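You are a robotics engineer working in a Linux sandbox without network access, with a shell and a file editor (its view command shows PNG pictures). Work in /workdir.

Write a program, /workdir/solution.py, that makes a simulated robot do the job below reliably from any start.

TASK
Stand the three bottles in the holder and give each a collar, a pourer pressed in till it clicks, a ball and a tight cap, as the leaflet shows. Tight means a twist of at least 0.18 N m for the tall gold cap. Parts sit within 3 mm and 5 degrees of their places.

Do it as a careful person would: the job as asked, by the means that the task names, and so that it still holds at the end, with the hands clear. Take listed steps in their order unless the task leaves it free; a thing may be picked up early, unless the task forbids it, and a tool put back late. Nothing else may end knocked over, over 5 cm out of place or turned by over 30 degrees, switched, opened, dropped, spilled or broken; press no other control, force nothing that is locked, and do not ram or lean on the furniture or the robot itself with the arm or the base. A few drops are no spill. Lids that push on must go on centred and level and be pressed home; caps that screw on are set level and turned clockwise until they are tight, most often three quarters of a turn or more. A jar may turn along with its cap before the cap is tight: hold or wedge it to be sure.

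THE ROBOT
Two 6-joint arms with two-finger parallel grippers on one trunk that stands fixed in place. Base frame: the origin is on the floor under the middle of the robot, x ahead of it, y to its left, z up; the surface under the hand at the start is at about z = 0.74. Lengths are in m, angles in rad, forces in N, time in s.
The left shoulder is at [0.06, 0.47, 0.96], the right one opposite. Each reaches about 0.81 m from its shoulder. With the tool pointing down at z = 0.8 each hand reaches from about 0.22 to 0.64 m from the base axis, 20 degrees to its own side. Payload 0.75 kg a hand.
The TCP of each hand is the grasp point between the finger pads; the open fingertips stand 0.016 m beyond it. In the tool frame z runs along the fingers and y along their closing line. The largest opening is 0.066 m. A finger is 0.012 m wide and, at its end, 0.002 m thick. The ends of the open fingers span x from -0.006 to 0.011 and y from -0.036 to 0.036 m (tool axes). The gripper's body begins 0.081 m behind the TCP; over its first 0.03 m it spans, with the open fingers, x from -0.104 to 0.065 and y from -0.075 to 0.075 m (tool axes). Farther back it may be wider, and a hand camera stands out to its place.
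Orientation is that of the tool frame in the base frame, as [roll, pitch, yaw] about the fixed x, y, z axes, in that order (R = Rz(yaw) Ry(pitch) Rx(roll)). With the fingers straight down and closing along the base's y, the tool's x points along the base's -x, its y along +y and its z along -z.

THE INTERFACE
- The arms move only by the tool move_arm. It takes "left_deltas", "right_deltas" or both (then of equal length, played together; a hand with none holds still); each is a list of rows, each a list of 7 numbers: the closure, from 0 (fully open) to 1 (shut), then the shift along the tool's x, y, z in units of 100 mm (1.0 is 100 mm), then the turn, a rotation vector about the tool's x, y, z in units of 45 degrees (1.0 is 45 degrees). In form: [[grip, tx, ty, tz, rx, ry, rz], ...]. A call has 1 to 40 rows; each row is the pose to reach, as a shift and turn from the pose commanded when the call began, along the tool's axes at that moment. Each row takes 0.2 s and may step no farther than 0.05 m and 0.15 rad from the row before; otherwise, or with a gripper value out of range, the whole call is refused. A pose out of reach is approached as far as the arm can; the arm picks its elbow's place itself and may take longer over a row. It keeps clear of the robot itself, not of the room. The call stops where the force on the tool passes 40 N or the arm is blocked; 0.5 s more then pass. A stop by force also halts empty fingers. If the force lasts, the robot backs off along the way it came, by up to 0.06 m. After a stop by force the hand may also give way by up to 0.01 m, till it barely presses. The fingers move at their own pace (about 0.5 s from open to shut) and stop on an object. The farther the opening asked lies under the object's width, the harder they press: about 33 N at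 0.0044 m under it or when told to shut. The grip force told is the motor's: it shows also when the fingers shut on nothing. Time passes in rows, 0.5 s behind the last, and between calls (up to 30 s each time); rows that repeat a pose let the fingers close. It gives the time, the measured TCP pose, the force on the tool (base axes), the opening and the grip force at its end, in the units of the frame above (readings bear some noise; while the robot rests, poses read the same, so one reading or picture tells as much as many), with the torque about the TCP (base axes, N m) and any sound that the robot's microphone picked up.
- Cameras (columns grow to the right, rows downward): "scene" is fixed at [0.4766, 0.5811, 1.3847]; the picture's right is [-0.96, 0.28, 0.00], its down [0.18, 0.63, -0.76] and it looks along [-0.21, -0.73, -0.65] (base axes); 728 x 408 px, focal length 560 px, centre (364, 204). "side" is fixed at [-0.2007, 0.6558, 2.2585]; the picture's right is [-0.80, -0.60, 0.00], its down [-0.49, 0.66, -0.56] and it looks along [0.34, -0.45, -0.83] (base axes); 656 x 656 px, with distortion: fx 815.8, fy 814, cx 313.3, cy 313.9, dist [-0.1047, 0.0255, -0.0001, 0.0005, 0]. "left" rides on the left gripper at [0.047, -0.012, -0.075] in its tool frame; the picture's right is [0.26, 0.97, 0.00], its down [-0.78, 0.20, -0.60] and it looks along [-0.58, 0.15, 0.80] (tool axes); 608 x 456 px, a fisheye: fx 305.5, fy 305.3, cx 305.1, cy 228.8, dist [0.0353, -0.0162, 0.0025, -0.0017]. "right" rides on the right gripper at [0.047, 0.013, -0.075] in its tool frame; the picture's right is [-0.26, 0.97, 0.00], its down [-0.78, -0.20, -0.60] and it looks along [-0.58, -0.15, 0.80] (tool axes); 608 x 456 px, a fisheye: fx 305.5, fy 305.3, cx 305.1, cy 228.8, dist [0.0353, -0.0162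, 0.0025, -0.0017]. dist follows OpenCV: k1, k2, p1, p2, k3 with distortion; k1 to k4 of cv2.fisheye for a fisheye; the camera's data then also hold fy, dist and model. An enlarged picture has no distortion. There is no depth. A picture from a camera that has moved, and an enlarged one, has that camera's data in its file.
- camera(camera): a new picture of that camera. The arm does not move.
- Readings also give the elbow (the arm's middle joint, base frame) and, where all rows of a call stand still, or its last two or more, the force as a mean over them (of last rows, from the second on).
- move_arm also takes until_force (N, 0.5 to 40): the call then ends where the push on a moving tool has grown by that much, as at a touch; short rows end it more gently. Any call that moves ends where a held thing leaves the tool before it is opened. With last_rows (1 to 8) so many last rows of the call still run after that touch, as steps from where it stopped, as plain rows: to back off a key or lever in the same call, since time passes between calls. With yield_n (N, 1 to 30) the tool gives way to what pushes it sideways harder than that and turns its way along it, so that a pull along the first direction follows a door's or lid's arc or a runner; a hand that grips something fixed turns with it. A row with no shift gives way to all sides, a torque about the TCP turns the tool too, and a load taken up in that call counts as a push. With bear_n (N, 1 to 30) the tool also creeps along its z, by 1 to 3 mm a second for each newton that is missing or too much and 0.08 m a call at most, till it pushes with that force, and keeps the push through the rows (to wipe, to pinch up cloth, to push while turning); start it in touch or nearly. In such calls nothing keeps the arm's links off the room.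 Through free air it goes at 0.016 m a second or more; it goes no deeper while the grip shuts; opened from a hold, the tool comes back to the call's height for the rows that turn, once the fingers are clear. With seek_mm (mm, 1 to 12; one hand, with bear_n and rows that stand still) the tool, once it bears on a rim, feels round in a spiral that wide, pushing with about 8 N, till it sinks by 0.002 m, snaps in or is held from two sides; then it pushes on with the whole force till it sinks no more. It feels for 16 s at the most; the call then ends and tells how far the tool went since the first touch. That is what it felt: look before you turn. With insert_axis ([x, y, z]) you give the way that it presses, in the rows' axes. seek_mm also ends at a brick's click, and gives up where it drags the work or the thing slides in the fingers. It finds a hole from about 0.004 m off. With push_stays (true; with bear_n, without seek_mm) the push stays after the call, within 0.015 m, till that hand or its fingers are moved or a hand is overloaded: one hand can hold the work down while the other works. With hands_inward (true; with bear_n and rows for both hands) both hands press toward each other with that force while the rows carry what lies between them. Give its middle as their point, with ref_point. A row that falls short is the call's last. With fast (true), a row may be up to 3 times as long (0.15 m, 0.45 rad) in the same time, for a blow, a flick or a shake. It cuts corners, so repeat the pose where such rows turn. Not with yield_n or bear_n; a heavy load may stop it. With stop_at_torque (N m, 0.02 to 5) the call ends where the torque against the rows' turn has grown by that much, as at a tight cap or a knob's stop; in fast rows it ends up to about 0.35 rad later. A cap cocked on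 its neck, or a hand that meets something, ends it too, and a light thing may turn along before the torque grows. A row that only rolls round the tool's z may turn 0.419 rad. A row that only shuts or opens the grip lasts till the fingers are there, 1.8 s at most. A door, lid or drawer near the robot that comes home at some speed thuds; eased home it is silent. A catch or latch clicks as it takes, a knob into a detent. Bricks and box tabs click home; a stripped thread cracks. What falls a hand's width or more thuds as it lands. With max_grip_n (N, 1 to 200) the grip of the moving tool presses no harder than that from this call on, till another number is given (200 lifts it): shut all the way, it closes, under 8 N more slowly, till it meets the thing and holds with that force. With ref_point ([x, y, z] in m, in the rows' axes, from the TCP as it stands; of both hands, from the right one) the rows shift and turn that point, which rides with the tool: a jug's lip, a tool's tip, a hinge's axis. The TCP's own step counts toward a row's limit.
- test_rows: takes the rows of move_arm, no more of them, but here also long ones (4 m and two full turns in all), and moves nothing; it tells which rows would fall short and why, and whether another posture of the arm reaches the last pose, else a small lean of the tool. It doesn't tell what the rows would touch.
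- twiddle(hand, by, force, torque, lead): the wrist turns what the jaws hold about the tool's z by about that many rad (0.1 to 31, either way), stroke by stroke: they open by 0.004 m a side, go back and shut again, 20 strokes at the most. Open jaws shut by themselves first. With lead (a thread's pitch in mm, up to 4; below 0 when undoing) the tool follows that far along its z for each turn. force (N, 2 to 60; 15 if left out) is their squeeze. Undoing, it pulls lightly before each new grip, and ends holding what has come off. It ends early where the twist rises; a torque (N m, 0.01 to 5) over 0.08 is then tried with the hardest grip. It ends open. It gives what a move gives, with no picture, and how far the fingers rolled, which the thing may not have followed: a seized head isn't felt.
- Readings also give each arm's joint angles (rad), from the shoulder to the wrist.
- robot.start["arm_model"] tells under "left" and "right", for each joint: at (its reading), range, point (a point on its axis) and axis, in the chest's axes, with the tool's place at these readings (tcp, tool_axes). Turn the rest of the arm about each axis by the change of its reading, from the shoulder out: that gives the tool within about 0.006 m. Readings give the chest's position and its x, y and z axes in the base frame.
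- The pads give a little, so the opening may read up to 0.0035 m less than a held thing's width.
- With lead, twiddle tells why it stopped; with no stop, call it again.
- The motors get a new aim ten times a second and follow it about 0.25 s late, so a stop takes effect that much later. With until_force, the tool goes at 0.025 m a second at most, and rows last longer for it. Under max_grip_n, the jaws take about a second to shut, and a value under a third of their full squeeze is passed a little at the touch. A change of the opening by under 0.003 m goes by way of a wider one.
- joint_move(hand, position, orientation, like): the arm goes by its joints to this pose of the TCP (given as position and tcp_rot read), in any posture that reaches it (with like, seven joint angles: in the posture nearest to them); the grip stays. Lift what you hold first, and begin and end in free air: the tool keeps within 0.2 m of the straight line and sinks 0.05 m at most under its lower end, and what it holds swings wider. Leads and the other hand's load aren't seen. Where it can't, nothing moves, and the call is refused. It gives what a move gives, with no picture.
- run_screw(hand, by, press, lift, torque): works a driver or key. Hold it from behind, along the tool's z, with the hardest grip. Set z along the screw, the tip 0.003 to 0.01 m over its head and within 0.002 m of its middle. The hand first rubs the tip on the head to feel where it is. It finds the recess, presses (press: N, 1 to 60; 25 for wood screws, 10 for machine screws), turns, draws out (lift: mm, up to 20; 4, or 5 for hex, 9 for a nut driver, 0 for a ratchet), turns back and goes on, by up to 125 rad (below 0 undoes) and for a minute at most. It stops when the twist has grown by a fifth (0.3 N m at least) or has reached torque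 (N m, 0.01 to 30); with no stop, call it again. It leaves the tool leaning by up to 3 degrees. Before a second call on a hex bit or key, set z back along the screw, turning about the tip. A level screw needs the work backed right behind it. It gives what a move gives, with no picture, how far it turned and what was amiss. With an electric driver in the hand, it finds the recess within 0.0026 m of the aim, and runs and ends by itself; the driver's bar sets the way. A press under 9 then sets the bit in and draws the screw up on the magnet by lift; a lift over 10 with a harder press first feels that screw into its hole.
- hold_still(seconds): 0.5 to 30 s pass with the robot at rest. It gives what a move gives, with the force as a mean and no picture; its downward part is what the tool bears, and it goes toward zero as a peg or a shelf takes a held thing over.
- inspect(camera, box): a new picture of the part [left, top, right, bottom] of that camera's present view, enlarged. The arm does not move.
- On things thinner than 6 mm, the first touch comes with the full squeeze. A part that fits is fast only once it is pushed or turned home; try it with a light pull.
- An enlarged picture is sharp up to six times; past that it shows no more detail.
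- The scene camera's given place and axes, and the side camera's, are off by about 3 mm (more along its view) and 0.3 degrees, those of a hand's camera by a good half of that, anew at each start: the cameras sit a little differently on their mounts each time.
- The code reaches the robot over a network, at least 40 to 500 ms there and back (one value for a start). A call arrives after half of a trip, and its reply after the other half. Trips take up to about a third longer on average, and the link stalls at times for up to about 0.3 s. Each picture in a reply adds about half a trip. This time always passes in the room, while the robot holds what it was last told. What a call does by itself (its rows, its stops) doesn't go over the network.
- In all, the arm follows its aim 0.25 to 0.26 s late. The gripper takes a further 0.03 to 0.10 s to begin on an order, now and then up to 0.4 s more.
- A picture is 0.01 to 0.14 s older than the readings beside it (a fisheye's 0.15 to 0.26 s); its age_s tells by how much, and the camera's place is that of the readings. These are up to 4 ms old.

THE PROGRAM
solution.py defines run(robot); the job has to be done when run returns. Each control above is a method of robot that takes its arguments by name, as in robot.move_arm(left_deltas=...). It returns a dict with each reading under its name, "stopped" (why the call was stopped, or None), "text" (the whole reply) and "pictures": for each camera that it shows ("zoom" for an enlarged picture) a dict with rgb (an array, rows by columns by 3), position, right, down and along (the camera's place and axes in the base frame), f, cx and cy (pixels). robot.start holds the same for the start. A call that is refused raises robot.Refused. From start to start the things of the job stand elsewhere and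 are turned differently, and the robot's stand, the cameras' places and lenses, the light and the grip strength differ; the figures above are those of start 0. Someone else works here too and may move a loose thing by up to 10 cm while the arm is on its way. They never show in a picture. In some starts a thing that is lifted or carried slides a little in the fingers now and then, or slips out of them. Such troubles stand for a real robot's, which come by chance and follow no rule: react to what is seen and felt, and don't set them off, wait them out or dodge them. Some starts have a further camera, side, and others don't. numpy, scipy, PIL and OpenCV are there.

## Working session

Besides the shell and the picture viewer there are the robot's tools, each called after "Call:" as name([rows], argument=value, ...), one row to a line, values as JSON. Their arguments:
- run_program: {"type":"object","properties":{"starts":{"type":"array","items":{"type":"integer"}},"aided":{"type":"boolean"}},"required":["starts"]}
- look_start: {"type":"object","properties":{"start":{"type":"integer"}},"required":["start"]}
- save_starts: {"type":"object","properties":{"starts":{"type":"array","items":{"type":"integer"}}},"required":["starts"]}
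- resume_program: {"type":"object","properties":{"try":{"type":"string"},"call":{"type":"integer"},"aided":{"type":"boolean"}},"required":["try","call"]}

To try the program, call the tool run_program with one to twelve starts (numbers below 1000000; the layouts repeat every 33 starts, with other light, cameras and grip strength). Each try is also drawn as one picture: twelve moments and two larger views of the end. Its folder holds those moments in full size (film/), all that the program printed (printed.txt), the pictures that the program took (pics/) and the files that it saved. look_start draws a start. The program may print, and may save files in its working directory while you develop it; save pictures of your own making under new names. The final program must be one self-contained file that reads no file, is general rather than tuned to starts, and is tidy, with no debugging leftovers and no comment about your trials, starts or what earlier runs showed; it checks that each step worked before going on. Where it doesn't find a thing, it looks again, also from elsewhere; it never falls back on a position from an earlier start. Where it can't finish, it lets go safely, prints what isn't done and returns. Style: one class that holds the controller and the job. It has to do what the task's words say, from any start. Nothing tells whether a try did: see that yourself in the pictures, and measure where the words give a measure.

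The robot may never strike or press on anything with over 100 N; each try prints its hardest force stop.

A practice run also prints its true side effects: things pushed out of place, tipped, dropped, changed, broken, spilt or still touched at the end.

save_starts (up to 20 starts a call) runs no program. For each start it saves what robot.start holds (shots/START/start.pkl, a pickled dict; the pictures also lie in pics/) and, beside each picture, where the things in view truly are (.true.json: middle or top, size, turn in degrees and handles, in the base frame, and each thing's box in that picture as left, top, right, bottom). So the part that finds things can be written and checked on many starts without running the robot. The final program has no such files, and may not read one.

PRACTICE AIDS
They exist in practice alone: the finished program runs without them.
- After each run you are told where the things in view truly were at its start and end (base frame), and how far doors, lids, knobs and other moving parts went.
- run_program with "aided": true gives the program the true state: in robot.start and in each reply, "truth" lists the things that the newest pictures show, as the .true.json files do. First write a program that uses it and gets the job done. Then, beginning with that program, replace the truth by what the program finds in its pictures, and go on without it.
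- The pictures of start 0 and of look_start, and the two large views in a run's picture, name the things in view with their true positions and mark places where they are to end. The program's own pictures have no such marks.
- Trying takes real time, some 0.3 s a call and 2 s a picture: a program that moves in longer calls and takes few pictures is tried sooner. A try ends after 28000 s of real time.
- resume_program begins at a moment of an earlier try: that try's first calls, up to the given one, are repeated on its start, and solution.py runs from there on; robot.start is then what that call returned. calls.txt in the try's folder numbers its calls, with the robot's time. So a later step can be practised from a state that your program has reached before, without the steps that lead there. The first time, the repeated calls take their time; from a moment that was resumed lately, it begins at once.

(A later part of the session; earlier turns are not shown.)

```bash
cd /workdir; cat src/d_move.py
```

```text
    def carve(self, view):
        """Maps how tall the things on the table can be at most: nothing stands between a camera and the mat."""
        clear = cv2.morphologyEx(view.colours['mat'].astype(np.uint8), cv2.MORPH_OPEN, np.ones((7, 7)))
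        for part in self.obstacles():
            cover(view, shell(part), clear, 1, 4)
        clear &= view.free
        for height in np.r_[0.0, 0.012:0.28:0.015]:
            self.relief[(lookup(clear, project(view, MAP + height * UP)) > 0) & (self.relief > height)] = height

    def chart(self, view, part):
        """Marks the low things that a close view shows round a part, such as the edge of the holder's plate."""
        near, part.charted = apart(MAP, part.foot) < 0.04, True
        solid = cover(view, shell(part), view.free & ~view.colours['mat'], 0, 4)
        solid = cv2.dilate(cv2.erode(solid, np.ones((5, 5))), np.ones((13, 13)))
        self.relief[near] = np.maximum(self.relief[near], 0.008 * lookup(solid, project(view, MAP[near] + PLATE * UP)))

    def note(self, view):
        """Enters the things that a view shows and the list lacks, or has standing elsewhere."""
        taken = np.zeros_like(view.free)
        for part in self.obstacles(*self.known('ring')):
            cover(view, shell(part), taken, 1, 3)
        found = detect(view, RIMS)
        for seen in found:
            foot, kin = self.foot_of(sighting(view, seen, TABLE + PLATE * (seen.kind == 'ring'))), self.known(seen.kind)
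            listed = [one for one in self.things if one.kind == seen.kind and (one.state != 'lost' or seen.score < 0.45)]
            if lookup(taken, project(view, middle_of(seen))) or any(apart(one.foot, foot) < 0.015 for one in listed):
                continue
            moved = [one for one in kin if apart(one.foot, foot) < 0.13
                     and not any(apart(one.foot, other.foot) < 0.015 for other in found)]
            if seen.kind == 'ring' or sum(one.state != 'lost' for one in listed) < 3:
                self.things.append(thing(seen.kind, foot))
                self.trace('new', seen.kind, foot, seen.score)
            elif moved and seen.score > 0.45 and not self.spot(view, moved[0]):
                self.trace('moved', seen.kind, moved[0].foot, foot, seen.score)
                moved[0].foot = foot

    # Moving

    def joints(self, hand):
        tool = Rotation.from_euler('xyz', self.reply[hand + '_tcp_rot']).as_matrix()
        return inverse(hand, np.array(self.reply[hand + '_position']), tool)

    def pose(self, hand):
        return self.true_pose(hand, self.joints(hand))

    def place_of(self, hand, point):
        """Where a point given in the tool's frame is now."""
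        tcp, tool = self.pose(hand)
        return tcp + tool @ point

    def joints_for(self, hand, tcp, tool):
        """The joint readings at which the tool truly has these poses."""
        errors = self.arms[hand].errors
        true = inverse(hand, tcp - errors[15:], tool)
        return true - misreading(errors, true - errors[:6])

    def jump(self, hand, tcp, tool):
        """Goes through free air by the joints, which also makes the commanded pose known again."""
        arm, joints = self.arms[hand], np.clip(self.joints_for(hand, tcp, tool), JOINT_LOW, JOINT_HIGH)
        arm.command, arm.stopped = joints + self.band(hand, joints, 0).mean(0), False
        tcp, tool, _ = forward(hand, arm.command)
        self.reply = self.robot.joint_move(hand=hand, position=tcp.tolist(), like=np.insert(arm.command, 2, 0).tolist(),
                                           orientation=Rotation.from_matrix(tool).as_euler('xyz').tolist())

    def send(self, hand, commands, **options):
        """Plays joint commands as rows of move_arm."""
        arm, steps, last = self.arms[hand], [], self.arms[hand].command
        for command in np.clip(commands, JOINT_LOW, JOINT_HIGH):
            tcps, tools, _ = forward(hand, np.array([last, command]))
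            count = int(max(length(tcps[1] - tcps[0]) / 0.046, length(rotvec(tools[0].T @ tools[1])) / 0.143,
                            abs(np.log((command[2] - CRANK) / (last[2] - CRANK))) / 0.12)) + 1
            steps += list(np.linspace(last, command, count + 1)[1:])
            last = command
        for first in range(0, len(steps), 40):
            tcps, tools, _ = forward(hand, np.array([arm.command] + steps[first:first + 40]))
            rows = np.c_[np.full(len(tcps), 1 - arm.width / OPENING), (tcps - tcps[0]) @ tools[0] * 10,
                         rotvec(tools[0].T @ tools) * 4 / np.pi]
            self.reply = self.robot.move_arm(**{hand + '_deltas': rows[1:].tolist()}, **options)
            arm.command = steps[first:first + 40][-1]
            self.heard += str(self.reply.get('heard', ''))
            if self.reply['stopped'] or 'out of reach' in self.reply['text']:
                arm.command, arm.stopped = self.joints(hand), True
                raise Setback('the %s arm was stopped: %s' % (hand, self.reply['stopped'] or 'out of reach'))

    def band(self, hand, joints, push):
        """The leads at which each joint begins to fall and to rise, while the hand presses down with a force."""
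        arm = self.arms[hand]
        weight = BOTTLE_WEIGHT if arm.load and arm.load.kind == 'bottle' else 0
        return leads(joints) + arm.drag + (push - weight) * give(hand, joints)

    def follow(self, hand, poses, hold=1, push=None):
        """Moves through true poses, leading each joint by what its friction takes; push is given where it touches."""
        arm, joints, commands = self.arms[hand], self.joints(hand), []
        start = joints
        lead = np.clip(arm.command - joints, *(self.band(hand, joints, push or 0) + [[-0.006], [0.006]]))
        for tcp, tool in poses:
            goal = self.joints_for(hand, self.within_reach(hand, tcp, tool), tool)
            rising, moving = (goal > joints).astype(int), abs(goal - joints) > 0.0015
            lead = np.where(moving, self.band(hand, goal, push or 0)[rising, range(6)], lead)
            commands.append(goal + lead)
            joints = np.where(moving, goal, joints)
        self.send(hand, commands + commands[-1:] * hold)
        self.trace('follow', hand, goal, rising, moving)
        if push is None:
            gain = 0.5 if abs(goal - start).max() < 0.04 else 0.15
            arm.drag[rising, range(6)] += gain * moving * np.clip(goal - self.joints(hand), -0.01, 0.01)
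            arm.drag = arm.drag.clip(-0.012, 0.012)

    def set_grip(self, hand, width, force=200):
        self.arms[hand].width = width
        self.send(hand, [self.arms[hand].command] * 2, max_grip_n=force)

    def settle(self, hand, point, target, tool, tolerance, leeway=0.002):
        """Brings a point of the tool's frame to a target; the wrist alone takes out the last millimetres sideways."""
        for patience in np.linspace(1, 1.8, 7):
            miss = target - self.place_of(hand, point)
            level = abs(miss[2]) < leeway * patience
            self.trace('settle', hand, miss)
            if level and length(miss[:2]) < tolerance * patience:
                return
            now = self.pose(hand)[1]
            lever = now @ (point + WRIST * UP)
            leaned = swing(unit(lever), unit(lever + miss * [1, 1, 0])) @ now
            if level and length(rotvec(leaned @ tool.T)) < 0.025:
                self.follow(hand, [(self.place_of(hand, -WRIST * UP) + WRIST * leaned[:, 2], leaned)], 0)
                continue
            self.follow(hand, [(target - share * miss - tool @ point, tool) for share in (0.3, 0)], 0)
            left = target[2] - self.place_of(hand, point)[2]
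            if left < min(0.9 * miss[2], -leeway) and self.reply[hand + '_contact_force'][2] > 12:
                break
        if length(target - self.place_of(hand, point)) > 0.005:
            raise Setback('something is in the way of the %s hand' % hand)

    def lower(self, hand, point, level):
        """Lowers a point of the tool's frame gently until it is at a level or rests; returns the height left."""
        tcp, tool = self.pose(hand)
        top = now = self.place_of(hand, point)[2]
        stalls = 0
        while now > level + 0.002 and stalls < 2:
            drop = min(0.009 if top - now < 0.012 else 0.014, now - level + 0.001)
            self.follow(hand, [(tcp - (top - now + drop * share) * UP, tool) for share in (0.35, 0.7, 1)], 0, push=0)
            before, now = now, self.place_of(hand, point)[2]
            self.trace('lower', hand, self.pose(hand)[0] - tcp, now - level)
            stalls = stalls + 1 if before - now < 0.3 * drop else 0
        return now - level

    def press(self, hand, force):
        """Bears straight down with a force; with none, the arm relaxes where it is."""
        joints = self.joints(hand)
        falling, rising = self.band(hand, joints, force)
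        lead = (falling + rising + np.tanh(give(hand, joints) * STIFFNESS * force) * (rising - falling)) / 2
        self.send(hand, np.linspace(self.arms[hand].command, joints + lead, 4 if force else 2)[1:])

    def rise(self, hand, height, hold=0):
        tcp, tool = self.pose(hand)
        self.follow(hand, [(tcp + share * height * UP, tool) for share in (0.15, 0.4, 0.7, 1)], hold, push=0)

    # Planning

    def within_reach(self, hand, tcp, tool):
        """Draws TCP positions towards the shoulder as far as the length of the arm requires."""
        wrist = tcp - WRIST * tool[..., 2] - SHOULDER[hand] - self.arms[hand].errors[15:]
        longest = (UPPER_ARM + FOREARM) * np.cos((JOINT_LOW[2] - CRANK + self.arms[hand].errors[2] + 0.02) / 2)
        room = np.sqrt(np.maximum(longest ** 2 - wrist[..., 2] ** 2, 0.01)) / length(wrist[..., :2])
        return tcp + np.minimum(room - 1, 0)[..., None] * wrist * [1, 1, 0]

    def hazards(self, hand, tcps, tools, width, obstacles, load=None):
        """For each pose: the joints' distance from their limits, the gap to known things, the dip into unknown ones."""
        joints = self.joints_for(hand, tcps, tools)
        slack = np.minimum(joints - JOINT_LOW, JOINT_HIGH - joints).min(1)
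        local = np.concatenate([gripper_points(width)] + ([shell(load)] if load else []))
        forearm = np.linspace(tcps - WRIST * tools[..., 2], forward(hand, joints)[2], 9, axis=1) - 0.045 * UP
        points = np.concatenate([tcps[:, None] + local @ tools.swapaxes(1, 2), forearm], 1)
        x, y, z = np.moveaxis(points, -1, 0).astype(np.float32)
        gaps = np.minimum(z - TABLE + 0.02 * (length(points - tcps[:, None]) < 0.05),
                          np.maximum(x - STAND_FRONT, z - STAND_TOP)).min(1)
        for part in obstacles:
            top = float(shell(part)[:, 2].max())
            for share in (0.5,) if abs(part.axis[2]) > 0.9 else (0.1, 0.5, 0.9):
                centre = (part.foot + share * HEIGHT[part.kind] * part.axis).astype(np.float32)
                beside = np.sqrt((x - centre[0]) ** 2 + (y - centre[1]) ** 2) - RADIUS[part.kind]
                if part.kind == 'ring':
                    beside = np.where(apart(tcps, part.foot)[:, None] < RADIUS['bottle'], -0.006 - beside, beside)
                gaps = np.minimum(gaps, np.maximum(beside, z - top).min(1))
        heights = lookup(self.relief, (points[..., :2] - MAP[0, 0, :2]) / MAP_CELL + 0.5)
        return slack, gaps, (((heights > 0) & (z < TABLE + heights)) * np.where(z < TABLE + 0.008, 8, 1)).sum(1)

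    def path(self, hand, tcp, tool, height, detour):
        """Poses up to a height, across by way of a point beside the straight line, and down to the goal."""
        start, facing = self.pose(hand)
        change = self.joints_for(hand, tcp, tool) - self.joints(hand)
        rough, first = SIDE[hand] * (change[0] - change[5]), azimuth_of(facing)
        turn = rough + wrapped(azimuth_of(tool) - first - rough)
        lean = rotvec(facing.T @ spin(2, -turn) @ tool)
        corners = np.array([[*start, 0], [*start[:2], height, 0], [*((start + tcp)[:2] / 2 + detour), height, 0.5],
                            [*tcp[:2], height, 1], [*tcp, 1]])
        samples = []
        for a, b in zip(corners, corners[1:]):
            rows = max(length((b - a)[:2]) / 0.044, abs(b[2] - a[2]) / 0.03, (b - a)[3] * length([turn, *lean]) / 0.14)
            samples += list(np.linspace(a, b, 2 * int(rows + 0.9) + 1)[1:])
        samples = np.array(samples or [corners[-1]] * 2)
        tools = spin(2, turn * samples[:, 3]) @ facing @ rotation(np.outer(samples[:, 3], lean))
        return self.within_reach(hand, samples[:, :3], tools), tools

    def route(self, hand, tcp, tool):
        """The shortest of many paths to a pose that keeps clear of everything."""
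        arm, start = self.arms[hand], self.pose(hand)[0]
        width = max(arm.width, self.reply[hand + '_gripper_width'])
        floor = max(start[2], tcp[2] + 0.012)
        ways = [(2 * lift + length((tcp - start)[:2] / 2 + detour) + length((tcp - start)[:2] / 2 - detour)
                 + 0.1 * length(detour), floor + lift, detour)
                for lift in (0, 0.03, 0.06, 0.1, 0.14, 0.19) if lift == 0 or floor + lift < TABLE + 0.37
                for detour in np.array(list(product((-0.2, -0.12, -0.06, 0, 0.06, 0.12, 0.2), repeat=2)))]
        best, lowest = None, np.inf
        for cost, height, detour in sorted(ways, key=lambda way: way[0]):
            if cost >= lowest:
                break
            tcps, tools = self.path(hand, tcp, tool, height, detour)
            slack, gaps, dips = self.hazards(hand, tcps, tools, width, self.obstacles(), arm.load)
            wanted = np.minimum(gaps[0] + 0.2 * length((tcps - tcps[0])[:, :2]),
                                gaps[-1] + 0.2 * length((tcps - tcps[-1])[:, :2])).clip(None, 0.022)
            cost += (150 * (wanted - 0.002 - gaps).clip(0).max() + 50 * (-slack).clip(0).max()
                     + 0.05 * np.clip(dips.max() - max(dips[0], dips[-1]), 0, 8))
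            if cost < lowest:
                best, lowest = list(zip(tcps, tools))[1::2], cost
                self.trace('route', cost, height, detour, gaps, slack, dips)
        return best

    def travel(self, hand, tcp, tool, hold=2):
        """Goes to a pose, with the other arm out of the way."""
        if self.hand not in (None, hand):
            self.park()
        self.hand = hand
        self.follow(hand, self.route(hand, tcp, tool), hold)

    def park(self):
        self.travel(self.hand, PARKING[self.hand], attitude(0, 0), 0)
        self.hand = None

    def grip_point(self, kind, place):
        """Where a part at a place is pinched: on its axis, but a ball by a ring's wall a little away from that."""
        aside = np.zeros(3)
        for ring in self.known('ring') if kind == 'ball' else ():
            beside = apart(place.foot, ring.foot) - RADIUS['ring'] + 0.0035
            aside[:2] += unit((place.foot - ring.foot)[:2]) * np.sign(beside) * max(0.0195 - abs(beside), 0) / 2
        return place.foot + GRIP_HEIGHT[kind] * UP + unit(aside) * min(length(aside), 0.003)

    def grasp_costs(self, hand, kind, place, levels, obstacles):
        """How awkward it is to hold a part at some heights over a place, for each lean (rows) and azimuth (columns)."""
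        tools = attitude(AZIMUTHS, LEANS[:, None], ROLLS[:, None]).reshape(-1, 3, 3)
        rolled = np.where(ROLLS, 1 if kind == 'ball' else np.inf, 0)
        costs = np.repeat(3 * abs(LEANS) + 4 * LEANS ** 2 + rolled, len(AZIMUTHS))
        for level in levels:
            tcps = self.grip_point(kind, place) + level * UP - tools @ PINCH
            slack, gaps, dips = self.hazards(hand, tcps, tools, GRIP_WIDTH[kind] + 0.012, obstacles)
            costs += (np.where((slack < 0.02) | (gaps < -0.005), np.inf, 0) + 2 * (1 - slack / 0.25).clip(0) ** 2
                      + 6 * (1 - gaps / 0.016).clip(0) ** 2 + 3000 * (0.0015 - gaps).clip(0) + 0.6 * np.sqrt(dips))
        for tool in place.tried:
            costs += 2 * np.exp(-8 * length(rotvec(tools @ tool.T)) ** 2)
        costs += 0.3 * abs(self.joints_for(hand, tcps, tools)[:, 5] - self.joints(hand)[5])
        return costs.reshape(len(LEANS), -1)

    def pick_costs(self, hand, part, more=()):
        levels = (0, HEIGHT[part.kind] - GRIP_HEIGHT[part.kind] + 0.022)
        return self.grasp_costs(hand, part.kind, part, levels, [*self.obstacles(part), *more])

    def place_costs(self, hand, kind, goal):
        levels = (RELEASE[kind], ENTRY[kind] + 0.008) if goal.kind == 'ring' else (0, 0.02)
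        return self.grasp_costs(hand, kind, goal, levels, self.obstacles(goal, *goal.stack))

    def vantage(self, hand, tcp, tool, target):
        """A place near a pose from which the camera sees the top of a target past the fingers and their load."""
        view, load = self.lens(hand), self.arms[hand].load
        cover(view, shell(load), view.free, 0, 6)
        steps = (-0.08, -0.06, -0.04, -0.02, 0, 0.02, 0.04, 0.06, 0.08)
        shifts = np.array(list(product(steps, steps, (0.008, 0.03)))) @ spin(2, azimuth_of(tool)).T
        tools = np.tile(tool, (len(shifts), 1, 1))
        tcps = self.within_reach(hand, tcp + shifts, tools)
        rim = shell(target)
        rim = rim[rim[:, 2] > rim[:, 2].max() - 0.015]
        seen = lookup(view.free, project(view, (rim - tcps[:, None]) @ tool)).mean(1)
        slack, gaps, dips = self.hazards(hand, tcps, tools, GRIP_WIDTH[load.kind], self.obstacles(), load)
        return tcps[np.argmin(length(tcps - tcp) - 0.25 * seen + (slack < 0) + 30 * (0.015 - gaps).clip(0) + 0.01 * dips)]
```

```bash
cd /workdir; head -c 29000 src/e_work.py
```

```text
    def full_holder(self):
        return [thing('bottle', ring.foot) for ring in self.known('ring')]

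    def free_spot(self, part, costs, ring):
        """A clear spot on the mat that suits the grips with these costs, and from which the part can reach a ring."""
        room = cv2.distanceTransform((self.relief == 0).astype(np.uint8), cv2.DIST_L2, 3) * MAP_CELL
        for other in self.obstacles(part):
            room = np.minimum(room, apart(MAP, other.foot) - RADIUS[other.kind])
        onward = np.array([least_of(self.place_costs(hand, part.kind, ring), part.kind) for hand in SIDE])
        options = []
        for foot, spare in zip(MAP[::14, ::14].reshape(-1, 3), room[::14, ::14].ravel() - RADIUS[part.kind]):
            if spare > 0.012 and 0.24 < foot[0] < 0.56 and abs(foot[1] + 0.1) < 0.36:
                spot = thing(part.kind, foot)
                there = np.array([least_of(self.pick_costs(hand, spot, self.full_holder()), part.kind) for hand in SIDE])
                total = costs + there + (there + onward).min() + 40 * max(0.05 - spare, 0)
                options.append((total, thing('spot', foot)))
        return min(options, key=lambda option: option[0].min(), default=(costs + np.inf, None))

    def next_move(self, kind):
        """Chooses a part and its goal; returns them with the costs of each hand, lean and azimuth."""
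        rings = [ring for ring in self.known('ring') if len(ring.stack) == ORDER.index(kind)]
        for part in self.known(*ORDER[1:]) if kind == 'bottle' else ():
            ring = min(rings, key=lambda ring: apart(ring.foot, part.foot))
            if apart(ring.foot, part.foot) < 0.12:
                now, later = (np.array([self.pick_costs(hand, part, more) for hand in SIDE])
                              for more in ((), self.full_holder()))
                if later.min() > now.min() + 5:
                    return (part, *self.free_spot(part, now, ring))
        parts = self.known(kind)
        picks = np.array([[self.pick_costs(hand, part) + 0.5 * (hand != self.hand) for hand in SIDE] for part in parts])
        costs = picks[:, None] + [[least_of(self.place_costs(hand, kind, ring), kind) for hand in SIDE] for ring in rings]
        direct, relayed = costs.min((2, 3, 4)), picks.min((1, 2, 3))[:, None] + 9
        least = np.minimum(direct, relayed).clip(None, 99)
        pairs = min((list(zip(some, others)) for some in permutations(range(len(parts)))
                     for others in permutations(range(len(rings)))), key=lambda pairs: sum(least[p] for p in pairs))
        i, j = min(pairs, key=lambda pair: least[pair])
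        self.trace('plan', kind, least.round(1).tolist(), i, j)
        if direct[i, j] <= relayed[i, 0]:
            return parts[i], costs[i, j], rings[j]
        return (parts[i], *self.free_spot(parts[i], picks[i], rings[j]))

    def plan_delivery(self, hand, load):
        """The tool axes for setting a load down; one that keeps missing its goal goes to the mat, for a new grip."""
        uprights, costs = UP @ attitude(0, LEANS, ROLLS), self.place_costs(hand, load.kind, load.goal)
        row = costs.min(1).argmin() if load.kind == 'ball' else np.argmax(uprights @ load.axis)
        if load.kind == 'ball':
            load.foot, load.axis = load.foot + RADIUS['ball'] * (load.axis - uprights[row]), uprights[row]
        load.tries += 1
        if load.tries % 4 == 0 or np.isinf(costs[row].min()):
            only = np.full((2, len(LEANS), 1), np.inf)
            only[list(SIDE).index(hand), row] = 0
            ring = min(self.known('ring'), key=lambda ring: apart(ring.foot, load.goal.foot))
            load.goal = self.free_spot(load.part, only, ring)[1] or load.goal
            costs = self.place_costs(hand, load.kind, load.goal)
        tool = attitude(AZIMUTHS[costs[row].argmin()], LEANS[row], ROLLS[row])
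        return swing(tool @ load.axis, UP) @ tool

    def stroke_range(self, ring):
        """The hand and lean that can turn a ring's cap farthest in one stroke, with the first and last azimuth."""
        options, steps = [], np.linspace(2.9, -2.9, 59)
        for hand, lean in product(SIDE, LEANS[:5]):
            azimuths = heading(ring.foot - SHOULDER[hand]) + steps
            tools = attitude(azimuths, lean)
            tcps = ring.foot + (RELEASE['cap'] + GRIP_HEIGHT['cap']) * UP - tools @ PINCH
            slack, gaps, dips = self.hazards(hand, tcps, tools, 0.05, self.obstacles(ring, *ring.stack))
            blocked = steps[(slack < 0.03) | (gaps < 0.004) | (dips > 3)]
            reach = min([2.9, *(blocked[blocked >= 0] - 0.1)]), max([-2.9, *(blocked[blocked <= 0] + 0.1)])
            options.append((reach[0] - reach[1] - 3 * lean, hand, lean, *(azimuths[29] + np.array(reach))))
        self.trace('strokes', max(options))
        return max(options)[1:]

    # Finding

    def survey(self):
        views = []
        for hand, poses in LOOKOUTS.items():
            for *tcp, azimuth, lean in poses:
                self.travel(hand, np.array(tcp), attitude(azimuth, lean))
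                views.append(self.look(hand))
        groups = sorted(self.interpret(views), key=lambda group: -sum(sight.score for sight in group.sights))
        for group in groups:
            self.trace('group', group.kind, group.foot, len(group.sights), group.sights[0].score)
            crowded = any(apart(part.foot, group.foot) < 0.8 * (RADIUS[part.kind] + RADIUS[group.kind])
                          for part in self.known(*ORDER))
            if group.kind == 'ring' or len(self.known(group.kind)) < 3 and not crowded:
                self.things.append(thing(group.kind, group.foot))
        self.relief[:] = 0.28
        for view in views:
            self.carve(self.located(view))

    def holder_found(self):
        """Whether three of the rings stand in a row; any others are then struck off."""
        for first, middle, last in permutations(self.known('ring'), 3):
            if (apart(first.foot + last.foot, 2 * middle.foot) < 0.016
                    and abs(apart(first.foot, last.foot) - 2 * RING_PITCH) < 0.012):
                self.things = [one for one in self.things if one.kind != 'ring'] + [first, middle, last]
                return True
        return False

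    def overlook(self, point, turn):
        """Looks down on a point of the table with the nearer hand, turned aside by an angle."""
        hand = min(SIDE, key=lambda hand: apart(point, SHOULDER[hand]) - 0.1 * (hand == self.hand))
        tools = attitude(heading(point - SHOULDER[hand]) + turn, np.linspace(-0.35, 0.35, 5))
        tcp = np.clip(point + 0.05 * tools[2, :, 0], [0.28, -0.7, TABLE + 0.24], [0.52, 0.5, TABLE + 0.24])
        tcps = self.within_reach(hand, tcp, tools)
        choice = np.argmax(self.hazards(hand, tcps, tools, OPENING, [])[0].clip(None, 0.01))
        self.arms[hand].width = OPENING
        self.travel(hand, tcps[choice], tools[choice])
        view = self.look(hand)
        self.note(view)
        self.carve(view)

    def search(self, found, near, count=36):
        """Looks over the table, outward from a point and from changing sides, until found tells so."""
        points = [np.array([x, y, TABLE]) for x in (0.28, 0.45, 0.62) for y in np.linspace(-0.62, 0.4, 7)]
        points = [near] * 3 + sorted(points, key=lambda point: apart(point, near))
        for number, point in enumerate((2 * points)[:count]):
            if not found():
                self.overlook(point, (0, 1.5, -1.5)[(number + number // len(points)) % 3])
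        return found()

    # Working

    def hover(self, hand, part, tool, clearance):
        """Opens the fingers just above a part and finds it anew from there."""
        expected, rise = part.foot, HEIGHT[part.kind] - GRIP_HEIGHT[part.kind] + 0.022
        self.arms[hand].width = GRIP_WIDTH[part.kind] + clearance
        part.tried.append(tool)
        self.travel(hand, middle_of(part) + rise * UP - tool @ PINCH, tool)
        view = self.look(hand)
        seen = self.spot(view, part)
        if not seen and part.state == 'loose':
            part.state, self.last_seen = 'lost', part.foot
        self.note(view)
        if not seen:
            raise Setback('a %s is not where it was' % part.kind)
        raised = part.kind == 'ball' and seen.on_mat < 0.4
        part.foot = self.foot_of(sighting(view, seen, TABLE + PLATE if raised else part.foot[2]), 0.001)
        self.chart(view, part)
        for ring in self.known('ring'):
            beside = not ring.stack and apart(ring.foot, part.foot) < 0.06 and self.spot(view, ring, 0.006)
            if beside:
                ring.foot = np.r_[(part.foot + beside.foot - seen.foot)[:2], ring.foot[2]]
        if apart(part.foot, expected) > 0.01:
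            raise Setback('a %s has moved' % part.kind)

    def close_in(self, hand, part, tool):
        """Brings the open fingers down round a part, measures it between them and centres them on it."""
        point = self.grip_point(part.kind, part)
        rise = self.place_of(hand, PINCH)[2] - point[2]
        self.settle(hand, PINCH, point + rise * UP, tool, 0.002, 0.004)
        self.follow(hand, [(point + left * UP - tool @ PINCH, tool) for left in (rise - 0.008, rise / 2, 0.007, 0.004)])
        view = self.look(hand)
        seen = self.spot(view, part, 0.004)
        if not seen or apart(seen.foot, part.foot) > 0.006:
            raise Setback('a %s is not between the fingers' % part.kind)
        part.foot = self.foot_of(sighting(view, seen, part.foot[2]), 0.002)
        leeway = 0.0012 if HEIGHT[part.kind] < 0.03 else 0.002
        self.settle(hand, PINCH, self.grip_point(part.kind, part), tool, 0.0012, leeway)

    def holds(self, hand, kind):
        return abs(self.reply[hand + '_gripper_width'] - GRIP_WIDTH[kind] + 0.001) < 0.0045

    def let_go(self, hand, kind):
        self.press(hand, 0)
        self.set_grip(hand, GRIP_WIDTH[kind] + 0.014)
        self.arms[hand].load = None

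    def pick(self, part, costs, goal):
        """Takes up a part for a goal with the cheapest grip, unless the first close view calls for a new plan."""
        if np.isinf(costs.min()):
            part.state, self.last_seen = 'lost', part.foot
            raise Setback('no grip is found for a %s' % part.kind)
        side, lean, azimuth = np.unravel_index(costs.argmin(), costs.shape)
        hand, tool = list(SIDE)[side], attitude(AZIMUTHS[azimuth], LEANS[lean], ROLLS[lean])
        self.trace('PICK', hand, part.kind, part.foot, 'lean', round(LEANS[lean], 2), 'az', azimuth * 10, 'cost', costs.min().round(1), goal.kind, goal.foot)
        charted = part.charted
        self.hover(hand, part, tool, 0.012)
        tcp = self.grip_point(part.kind, part) - tool @ PINCH
        _, gaps, dips = self.hazards(hand, tcp[None], tool[None], self.arms[hand].width, self.obstacles(part))
        if not charted and (dips[0] >= 8 or gaps[0] < 0):
            part.tried.pop()
            return
        self.close_in(hand, part, tool)
        self.set_grip(hand, 0, GRIP_FORCE[part.kind])
        if not self.holds(hand, part.kind):
            raise Setback('the fingers missed a %s' % part.kind)
        axis = part.axis @ tool
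        self.arms[hand].load = Record(kind=part.kind, foot=PINCH - GRIP_HEIGHT[part.kind] * axis, axis=axis,
                                      part=part, goal=goal, tries=0)
        part.state, part.tried, part.charted = 'held', [], False
        self.rise(hand, 0.03)

    def deliver(self, hand):
        """Brings the part in a hand over its goal, lines it up by sight and sets it down."""
        load = self.arms[hand].load
        tool = self.plan_delivery(hand, load)
        kind, part, goal = load.kind, load.part, load.goal
        goal.tried.append(tool)
        self.trace('DELIVER', hand, kind, goal.kind, goal.foot, 'az', round(np.degrees(azimuth_of(tool))))
        entry, release, base = (ENTRY[kind], RELEASE[kind], goal.foot) if goal.kind == 'ring' else (0.002, 0, goal.foot)
        above = base + (entry + 0.012) * UP - tool @ load.foot
        if goal.kind == 'ring':
            target = [goal, *goal.stack][(0, 1, 1, 3, 3)[ORDER.index(kind)]]
            self.travel(hand, self.vantage(hand, above, tool, target), tool)
            view = self.look(hand)
            seen = self.spot(view, target)
            if not seen:
                raise Setback('the %s that the %s is for is not seen' % (target.kind, kind))
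            base = base + self.foot_of(sighting(view, seen, target.foot[2]), 0.001 if goal.stack else 0.004) - target.foot
        else:
            self.travel(hand, above + 0.02 * UP, tool)
            self.look(hand)
        tool, start = swing(tool @ load.axis, UP) @ tool, base + (entry + 0.005) * UP
        self.travel(hand, start + 0.001 * UP - tool @ load.foot, tool, 0)
        self.settle(hand, load.foot, start, tool, 0.0006 if goal.stack else 0.001)
        self.trace('true', base)
        left = self.lower(hand, load.foot, base[2] + release)
        if kind == 'pourer' and goal.stack and left < 0.009:
            left = 0 if self.click(hand) else np.inf
        if left > 0.005:
            raise Setback('a %s did not go in' % kind)
        self.let_go(hand, kind)
        part.foot, part.axis, part.state, goal.tried = goal.foot + release * UP, UP, 'loose', []
        if goal.kind == 'ring':
            part.state = 'fitted'
            goal.stack.append(part)
        self.rise(hand, HEIGHT[kind] - GRIP_HEIGHT[kind] + (0.04 if kind == 'collar' else 0.025), 1)
        self.trace('true', base)
        if kind == 'ball' and goal.stack:
            self.check_ball(hand, goal)

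    def click(self, hand):
        """Presses on a pourer, harder each time, until it is heard to snap in."""
        self.set_grip(hand, 0)
        for force in (6, 12, 18, 24):
            self.press(hand, force)
            if 'snap' in self.heard or 'click' in self.heard:
                return True
        return False

    def check_ball(self, hand, ring):
        ball = ring.stack[-1]
        ball.foot = ring.foot + SEAT['ball'] * UP
        seen = self.spot(self.look(hand), ball, 0.004)
        if not seen or seen.colour < COLOUR_SHARE['ball'] or apart(seen.foot, ball.foot) > 0.007:
            ring.stack.pop().state, self.last_seen = 'lost', ring.foot
            raise Setback('a ball is not in its pourer')

    def turn_cap(self, hand, cap, lean, azimuths, tilts, push):
        """Carries the fingers round a cap while its bottle is tilted to the side; with a push they follow the thread."""
        count = int(max(abs(azimuths[1] - azimuths[0]) / 0.13, abs(tilts[1] - tilts[0]) / 0.025)) + 2
        azimuths, tilts = np.linspace(*azimuths, count), np.linspace(*tilts, count)
        tips = rotation(np.outer(tilts, unit((cap.foot - SHOULDER[hand]) * [1, 1, 0])))
        base, tools = np.r_[cap.foot[:2], TABLE + PLATE], tips @ attitude(azimuths, lean)
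        points = base + tips @ (middle_of(cap) - base) + np.outer(0.5 * RADIUS['bottle'] * tilts, UP)
        self.follow(hand, list(zip(points - tools @ PINCH, tools))[1:], 0, push)
        joints = self.joints(hand)
        twist = (STIFFNESS[5] * SIDE[hand] * (self.arms[hand].command - joints)[5]
                 - np.array(self.reply[hand + '_wrist_torque']) @ forward(hand, joints)[1][:, 2]) / 2
        self.trace('turn', hand, cap, azimuths[-1], tilts[-1], twist, push)
        return twist

    def regrip(self, hand, cap, lean, azimuths):
        """Takes a new hold of a cap, farther back, and bears on it."""
        if not self.arms[hand].width:
            self.let_go(hand, 'cap')
        self.turn_cap(hand, cap, lean, azimuths, (0, 0), None)
        self.settle(hand, PINCH, middle_of(cap), attitude(azimuths[1], lean), 0.002)
        self.set_grip(hand, 0)
        if not self.holds(hand, 'cap'):
            raise Setback('the fingers missed a cap')
        self.press(hand, 5)

    def wedge(self, hand, cap, lean, azimuth):
        """Tilts a bottle until it jams in its ring, turns the cap on and rights the bottle; returns the twist felt."""
        tilt, twists = 0, [0]
        try:
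            while len(twists) < 20 and max(twists) < 1.4 * FIRM_TWIST and max(twists[:-6], default=0) < FIRM_TWIST:
                further = np.clip(tilt + 0.012 * (max(twists) < FIRM_TWIST), 0.14, 0.2)
                twists.append(self.turn_cap(hand, cap, lean, (azimuth, azimuth - 0.07), (tilt, further), 5))
                azimuth, tilt = azimuth - 0.07, further
        finally:
            self.turn_cap(hand, cap, lean, (azimuth, azimuth), (tilt, 0), 3)
        return max(twists)

    def tighten(self, ring):
        """Runs a cap down its thread, then wedges the bottle in its ring and turns on until the twist is firm."""
        cap = ring.stack[-1]
        hand, lean, first, last = self.stroke_range(ring)
        middle = azimuth = (first + last) / 2
        self.hover(hand, cap, attitude(middle, lean), 0.018)
        self.close_in(hand, cap, attitude(middle, lean))
        seat = ring.foot[2] + SEAT['cap']
        left = THREAD_LENGTH if len(cap.tried) == 1 else np.clip((cap.foot[2] - seat) / THREAD_LEAD + 3, 0, THREAD_LENGTH)
        while left > 0:
            stroke = min(left, first - last)
            self.regrip(hand, cap, lean, (azimuth, last + stroke))
            cap.foot = np.r_[cap.foot[:2], max(cap.foot[2] - stroke * THREAD_LEAD, seat)]
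            self.turn_cap(hand, cap, lean, (last + stroke, last), (0, 0), 7)
            azimuth, left = last, left - stroke
        start = min(first, middle + 0.6)
        self.regrip(hand, cap, lean, (azimuth, start))
        twist = self.wedge(hand, cap, lean, start)
        self.let_go(hand, 'cap')
        self.rise(hand, 0.042, 2)
        seen = self.spot(self.look(hand), cap)
        self.trace('true', ring.foot)
        if twist < FIRM_TWIST or not seen or apart(seen.foot, ring.foot) > 0.008 or seen.foot[2] > seat + 0.0045:
            raise Setback('a cap is not tight and straight yet')
        cap.state = 'tight'

    def undone(self):
        """What the job still lacks."""
        rings = self.known('ring')
        if not self.holder_found():
            return ['the holder is not found']
        return (['bottle place %d has no %s' % (number, kind) for number, ring in enumerate(rings, 1)
                 for kind in ORDER[len(ring.stack):]]
                + ['a cap is not tight' for part in self.things if part.kind == 'cap' and part.state == 'fitted'])

    def advance(self):
        """Takes the job's next step; tells whether there was one that could be taken."""
        if not self.sightings:
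            self.survey()
            if not self.search(self.holder_found, np.array([0.4, 0, TABLE])):
                return False
            self.last_seen = self.known('ring')[1].foot
            self.search(lambda: len(self.known(*ORDER)) == 3 * len(ORDER), self.last_seen, 3)
        rings, self.heard = self.known('ring'), ''
        slack = [ring for ring in rings if len(ring.stack) == len(ORDER) and ring.stack[-1].state != 'tight']
        if self.arms[self.hand].load:
            self.deliver(self.hand)
        elif slack:
            self.tighten(slack[0])
        else:
            kind = ORDER[min(len(ring.stack) for ring in rings)]
            if not self.search(lambda: self.known(kind), self.last_seen):
                return False
            self.pick(*self.next_move(kind))
        return True

    def recover(self):
        """After a setback: gives up a part that is gone, lifts the hand clear and makes its command known again."""
        hand, arm = self.hand, self.arms[self.hand]
        tcp, tool = self.pose(hand)
        if arm.load and self.reply[hand + '_gripper_width'] < 0.005:
            arm.load.part.state, arm.load, self.last_seen = 'lost', None, tcp
        if not arm.load and not arm.width:
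            self.press(hand, 0)
            self.set_grip(hand, min(self.reply[hand + '_gripper_width'] + 0.014, OPENING))
        arm.drag *= 0.5
        self.rise(hand, min(0.04, TABLE + 0.28 - tcp[2]))
        if arm.stopped:
            self.jump(hand, *self.pose(hand))

    def withdraw(self):
        """Sets down what is still in the hand and parks the arm."""
        load = self.arms[self.hand].load
        if load:
            load.tries = 3
            self.deliver(self.hand)
        self.park()

    def run(self):
        for hand in SIDE:
            self.jump(hand, PARKING[hand], attitude(0, 0))
        setbacks, shaken, working = 0, False, True
        while (working or self.hand) and setbacks < 44:
            try:
                if shaken:
                    self.recover()
                shaken = False
                working = working and setbacks < 40 and self.advance() and bool(self.undone())
                if not working:
                    self.withdraw()
            except (Setback, self.robot.Refused) as setback:
                print('Trying again: %s.' % setback)
                self.trace('SETBACK', setback)
                setbacks, shaken = setbacks + 1, True
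        print('Not done: %s.' % '; '.join(self.undone()) if self.undone() else 'All three bottles are finished.')
```

```bash
cd /workdir; cat src/z_run.py dev/mk.sh dev/tail.py dev/ed.py dev/tools.py dev/exp4.py; cat tmp/tr.sh tmp/sh.sh tmp/m.py; ls runs | tail -20; ls runs/026_start0 | head -50
```

```text
def run(robot):
    Job(robot).run()
cd /workdir; cat src/*.py dev/tail.py "$@" > solution.py; python -c "import ast;ast.parse(open('solution.py').read())"


# ---- development only ----
import pickle as _pk, time as _tm
np.set_printoptions(precision=3,suppress=True,linewidth=200)
class Logged:
    def __init__(s,robot):
        s._r=robot; s.start=robot.start; s.Refused=robot.Refused; s._f=open('log.pkl','wb'); s.n=0; s.truth=robot.start.get('truth'); s._t=open('trace.txt','w'); s.t=0; s.t0=_tm.time()
        s._dump('start',{},robot.start)
    def _dump(s,name,kw,r):
        r=dict(r); r['pictures']={c:{a:(b if a!='rgb' else cv2.imencode('.png',b,[cv2.IMWRITE_PNG_COMPRESSION,1])[1]) for a,b in p.items()} for c,p in r.get('pictures',{}).items()}
        _pk.dump((s.n,name,kw,r),s._f); s._f.flush()
    def say(s,*a): print(s.n,'%.0f/%.0f'%(s.t,_tm.time()-s.t0),*a,file=s._t,flush=True)
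    def __getattr__(s,name):
        def call(**kw):
            r=getattr(s._r,name)(**kw); s.n+=1; s._dump(name,kw,r); s.t=r.get('time',s.t)
            if name=='camera': s.truth=r.get('truth')
            extra=[l for l in r['text'].split('\n') if l.strip() and not l.startswith(('left_','right_','time','chest','left joints','right joints','stops so far'))]
            if extra and name not in('camera','inspect','test_rows'): s.say('TEXT',name,' | '.join(extra)[:400])
            return r
        return call
NAMES={'small red bottle':'bottle','neck collar':'collar','pourer':'pourer','valve ball':'ball','tall gold cap':'cap'}
def mm(v): return np.round(np.asarray(v)*1e3,1)
class Dev(Job):
    shots=True; probe=True
    def advance(s):
        s.save('state%d'%s.robot.n); return Job.advance(s)
    def say(s,*a): s.robot.say(*a)
    def trace(s,what,*a):
        if what in('held','spot'):
            v,f=a[:2]
            if what=='held': s.say('held',f.kind,'mid',mm(middle_of(f)),'axis',f.axis,'score %.2f share %.2f'%(f.score,f.share))
            else: s.say('spot',f.kind,a[2].foot,'d',mm(f.foot-a[2].foot),'score %.2f share %.2f col %.2f'%(f.score,f.share,f.colour))
            if s.shots:
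                if not hasattr(v,'im'): v.im=v.image.astype(np.uint8)
                for u,w in zip(f.pixels,f.weights):
                    if 0<=u[0]<608 and 0<=u[1]<456: v.im[int(u[1]),int(u[0])]=(0,255,255) if w>0.3 else (255,0,255)
                cv2.imwrite('v%03d.jpg'%s.robot.n,v.im[...,::-1],[cv2.IMWRITE_JPEG_QUALITY,92])
        elif what=='follow':
            h,goal,rising,moving=a; s.say('  follow',h[0],'miss',np.round((goal-s.joints(h))*1e3),''.join('-+'[r] if m else '.' for r,m in zip(rising,moving)),'F',s.reply[h+'_contact_force'],'w',s.reply[h+'_gripper_width'])
        elif what=='settle': s.say(' settle',mm(a[1]))
        elif what=='lower': s.say(' lower',mm(a[1]),'left',mm(a[2]))
        elif what=='route': s.last_route='cost %.2f h %.3f via %s gap %.0f slack %.2f dips %d'%(a[0],a[1],a[2],a[3].min()*1e3,a[4].min(),a[5].max())
        elif what=='true':
            if s.robot.start.get('truth') and s.probe: s.true(a[0])
        elif what=='turn':
            h,cap,az,tilt,tw,push=a; x=''
            if s.robot.start.get('truth') and push and s.probe:
                s.robot.camera(camera=h); T={t['name'][-3:]:t for t in s.robot.truth if t['name'][-3:] in('cap','tle') and apart(np.array(t['centre']),cap.foot)<.04}
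                if len(T)==2: x='bottle %s tilt %s cap %s rel %s'%(T['tle']['yaw'],T['tle']['tilt'],T['cap']['centre'],(T['tle']['yaw']-T['cap']['yaw'])%360)
            s.say('turn az %.2f tilt %.3f twist %.2f lag %.3f push %s Fz %s'%(az,tilt,tw,s.arms[h].command[5]-s.joints(h)[5],push,s.reply[h+'_contact_force'][2]),mm(s.place_of(h,PINCH)-middle_of(cap)),s.reply[h+'_gripper_width'],x)
        else: s.say(what,*a)
    def route(s,*a):
        t=_tm.time(); r=Job.route(s,*a); s.say(' route',a[0],a[1],s.last_route,len(r),'rows %.1fs'%(_tm.time()-t)); return r
    def true(s,xy,cam='scene'):
        if cam: s.robot.camera(camera=cam)
        s.say('TRUE',[(NAMES.get(t['name']),t.get('centre'),t['yaw'],t['tilt'],t['foot_top_z']) for t in s.robot.truth or [] if length(np.array(t.get('centre',t.get('top'))[:2])-xy[:2])<.04])
    def save(s,name):
        _pk.dump({k:v for k,v in vars(s).items() if k not in('robot','reply','sightings')}|{'sightings':[1]*len(s.sightings),'relief':s.relief.astype(np.float16)},open('%s.pkl'%name,'wb'))
    @classmethod
    def resume(cls,robot,name,first=None):
        s=cls.__new__(cls); vars(s).update(_pk.load(open('/workdir/runs/%s.pkl'%name,'rb'))); s.robot=Logged(robot); P=_pk.load(open('/workdir/runs/%s/log.pkl'%(first or name.split('/')[0]),'rb'))[3]['pictures']
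        s.robot.start=dict(robot.start,truth=robot.start.get('truth') or ('truth' in robot.start),pictures={c:dict(p,rgb=cv2.imdecode(p['rgb'],1)) for c,p in P.items()}); s.relief=s.relief.astype(float); s.reply=s.robot.hold_still(seconds=.5); return s
def run(robot):
    Dev(Logged(robot)).run()
def sub(f,*pairs):
    f='/workdir/'+f; s=open(f).read()
    for a,b in zip(pairs[::2],pairs[1::2]):
        assert s.count(a)==1,(s.count(a),a)
        s=s.replace(a,b)
    open(f,'w').write(s)
def fun(f,name,new):
    """replace a def (top level or method) by new text"""
    import re
    f='/workdir/'+f; s=open(f).read(); m=re.search(r'^( *)def %s\('%name,s,re.M); ind=len(m.group(1))
    e=re.search(r'\n+(?= {0,%d}\S)'%ind,s[m.end():]); end=m.end()+e.start() if e else len(s.rstrip('\n'))
    if not new.strip(): s=s[:m.start()].rstrip('\n')+s[end:]
    else: s=s[:m.start()]+new.strip('\n')+s[end:]
    open(f,'w').write(s)
import sys,glob,pickle,types,time,os
sys.path[:0]=['/workdir/dev','/workdir/tmp']
import numpy as np, cv2
from PIL import Image
from base0 import load,pic_of
from mont import mont
from truth import things
np.set_printoptions(precision=3,suppress=True,linewidth=200)
SRC=''.join(open(f).read() for f in sorted(glob.glob('/workdir/src/*.py')))
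open('/workdir/tmp/sol_src.py','w').write(SRC)
import sol_src as S
from sol_src import *
NAMES={'small red bottle':'bottle','neck collar':'collar','pourer':'pourer','valve ball':'ball','tall gold cap':'cap'}
class Fake:
    class Refused(Exception): pass
    def __init__(s,L):
        s.start=dict(L[0][3]); s.start['pictures']={c:pic_of(s.start,c) for c in s.start['pictures']}
def dots(im,parts,label=True):
    for f in parts:
        for u,w in zip(f.pixels,f.weights):
            if 0<=u[0]<im.shape[1] and 0<=u[1]<im.shape[0]: im[int(u[1]),int(u[0])]=(0,255,255) if w>0.3 else (255,0,255)
        if label: cv2.putText(im,'%s %.2f'%(f.kind[:2],f.score),tuple(int(a) for a in f.pixels.min(0)),0,.35,(255,255,0))
    return im
def save(ims,cols,name='m1'): Image.fromarray(mont(ims,cols)).save('/workdir/tmp/%s.png'%name)
def survey_views(job,L):
    V=[]
    for k,(n,name,kw,r) in enumerate(L):
        if name=='camera':
            v=job.view_of(kw['camera'],pic_of(r)); q=np.delete(L[k-2][3][v.hand+'_joint angles'],2); V.append(v)
            if q[4]<0: v.joints=q
    return V

def run(robot):
    s=Dev(Logged(robot)); rng=np.random.default_rng(int(robot.start['left_position'][0]*1e4))
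    for h in SIDE: s.jump(h,PARKING[h],attitude(0,0))
    s.survey(); s.holder_found(); s.last_seen=s.known('ring')[1].foot
    todo=[(p,i) for k in ('cap','collar','pourer','ball','bottle') for i,p in enumerate(s.known(k)) if k!='bottle' or i<2]
    for part,i in todo:
        try:
            costs=np.array([s.pick_costs(h,part) for h in SIDE]); part.charted=True; p0=part.foot.copy()
            s.pick(part,costs,s.known('ring')[1]); h=s.hand; arm=s.arms[h]; tcp,tool=s.pose(h)
            if i==2 and part.kind!='ball':
                for a in (1.57,-1.57):
                    az=heading(tcp-SHOULDER[h])+a; P=[(np.r_[tcp[:2],TABLE+.2],attitude(az,l)) for l in np.linspace(0,2.2,16)]
                    if s.hazards(h,np.array([p[0] for p in P]),np.array([p[1] for p in P]),.04,[])[0].min()>-.25: break
                s.travel(h,*P[0]); s.follow(h,P); s.set_grip(h,OPENING); s.follow(h,P[::-1]); how='flip'
            else:
                lift=.025 if i==0 or part.kind=='bottle' else .14
                d=unit((s.last_seen-tcp)*[1,1,0]); s.rise(h,lift)
                tcp,tool=forward(h,arm.command)[:2]; v=.02 if i==0 else .04
                rows=[[1 if k<2 else 0,*((d*v*k)@tool*10),0,0,0] for k in (1,2,3)]
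                s.reply=s.robot.move_arm(**{h+'_deltas':np.array(rows,float).tolist()},max_grip_n=200); how='lift %.2f'%lift
                arm.width=OPENING; s.jump(h,*s.pose(h))
            arm.load=None; s.robot.hold_still(seconds=2)
            s.overlook(p0,0); T=list(s.robot.truth); s.robot.camera(camera='scene'); T+=s.robot.truth
            c=[t for t in T if NAMES.get(t['name'])==part.kind]; t=min(c,key=lambda t:apart(np.array(t['centre']),p0))
            print(part.kind,how,mm(np.array(t['centre'])-p0).round(),t['tilt'])
            q=np.array(t['centre']); part.foot=np.r_[q[:2],TABLE]; part.state='loose'
            s.say('DROPPED',part.kind,t)
            if t['tilt']>20 and part.kind!='ball' and q[2]>.7:
                s.overlook(part.foot,1.5); h=s.hand
                for a in (1.5,-.6,-2.6):
                    tool=attitude(heading(q-SHOULDER[h])+a,0); tcp=q+.055*UP-tool@PINCH
                    sl,g,_=s.hazards(h,tcp[None],tool[None],OPENING,s.obstacles(part))
                    if sl[0]>0 and g[0]>.01:
                        part.state='lost'; s.travel(h,tcp,tool); s.look(h); s.say('CLOSE',part.kind); s.rise(h,.05); part.state='loose'
        except Setback as e:
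            print('setback',e); s.recover()
    s.save('end')
grep -E "PICK|DELIVER|SETBACK|TEXT| new | moved " runs/$1/trace.txt | sed -e 's/np.float64//g' -e 's/the readings are from after the stop//' -e 's/the commanded pose is now the measured one//' | cut -c1-${2:-150}
awk -v a=$2 -v b=$3 '$1>=a && $1<=b' runs/$1/trace.txt | grep -vE "stops so far: [0-9]+, the hardest at [0-9]+ N$" | sed -e 's/np.float64//g' -e 's/the readings are from after the stop//' -e 's/the commanded pose is now the measured one//' -e 's/  */ /g' | cut -c1-${4:-170}
import sys,numpy as np,cv2
import os
os.path.exists(__import__("sys").argv[1]) and os.remove(__import__("sys").argv[1])
from PIL import Image
sys.path.insert(0,'/workdir/tmp')
from mont import mont
out,cols,sc=sys.argv[1],int(sys.argv[2]),float(sys.argv[3])
ims=[]
for f in sys.argv[4:]:
    i=np.array(Image.open(f).convert('RGB'))
    if sc!=1: i=cv2.resize(i,None,fx=sc,fy=sc,interpolation=cv2.INTER_AREA if sc<1 else cv2.INTER_CUBIC)
    cv2.putText(i,f.split('/')[-1][:-4],(3,12),0,0.4,(255,255,0),1)
    ims.append(i)
Image.fromarray(mont(ims,cols)).save(out)
024_start11
024_start12
024_start13
024_start5
024_start6
024_start7
024_start8
024_start9
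025_start14
025_start15
025_start16
025_start17
025_start20
025_start21
025_start45
025_start46
026_start0
026_start2
026_start7
026_start9
calls.txt
end.pkl
film
film.png
log.pkl
pics
printed.txt
solution.py
trace.txt
v022.jpg
v025.jpg
v050.jpg
v053.jpg
v076.jpg
v080.jpg
v104.jpg
v106.jpg
v119.jpg
v122.jpg
v134.jpg
v136.jpg
v160.jpg
v163.jpg
v189.jpg
v192.jpg
v215.jpg
v217.jpg
v233.jpg
v236.jpg
v247.jpg
v250.jpg
v264.jpg
v268.jpg
v270.jpg
```

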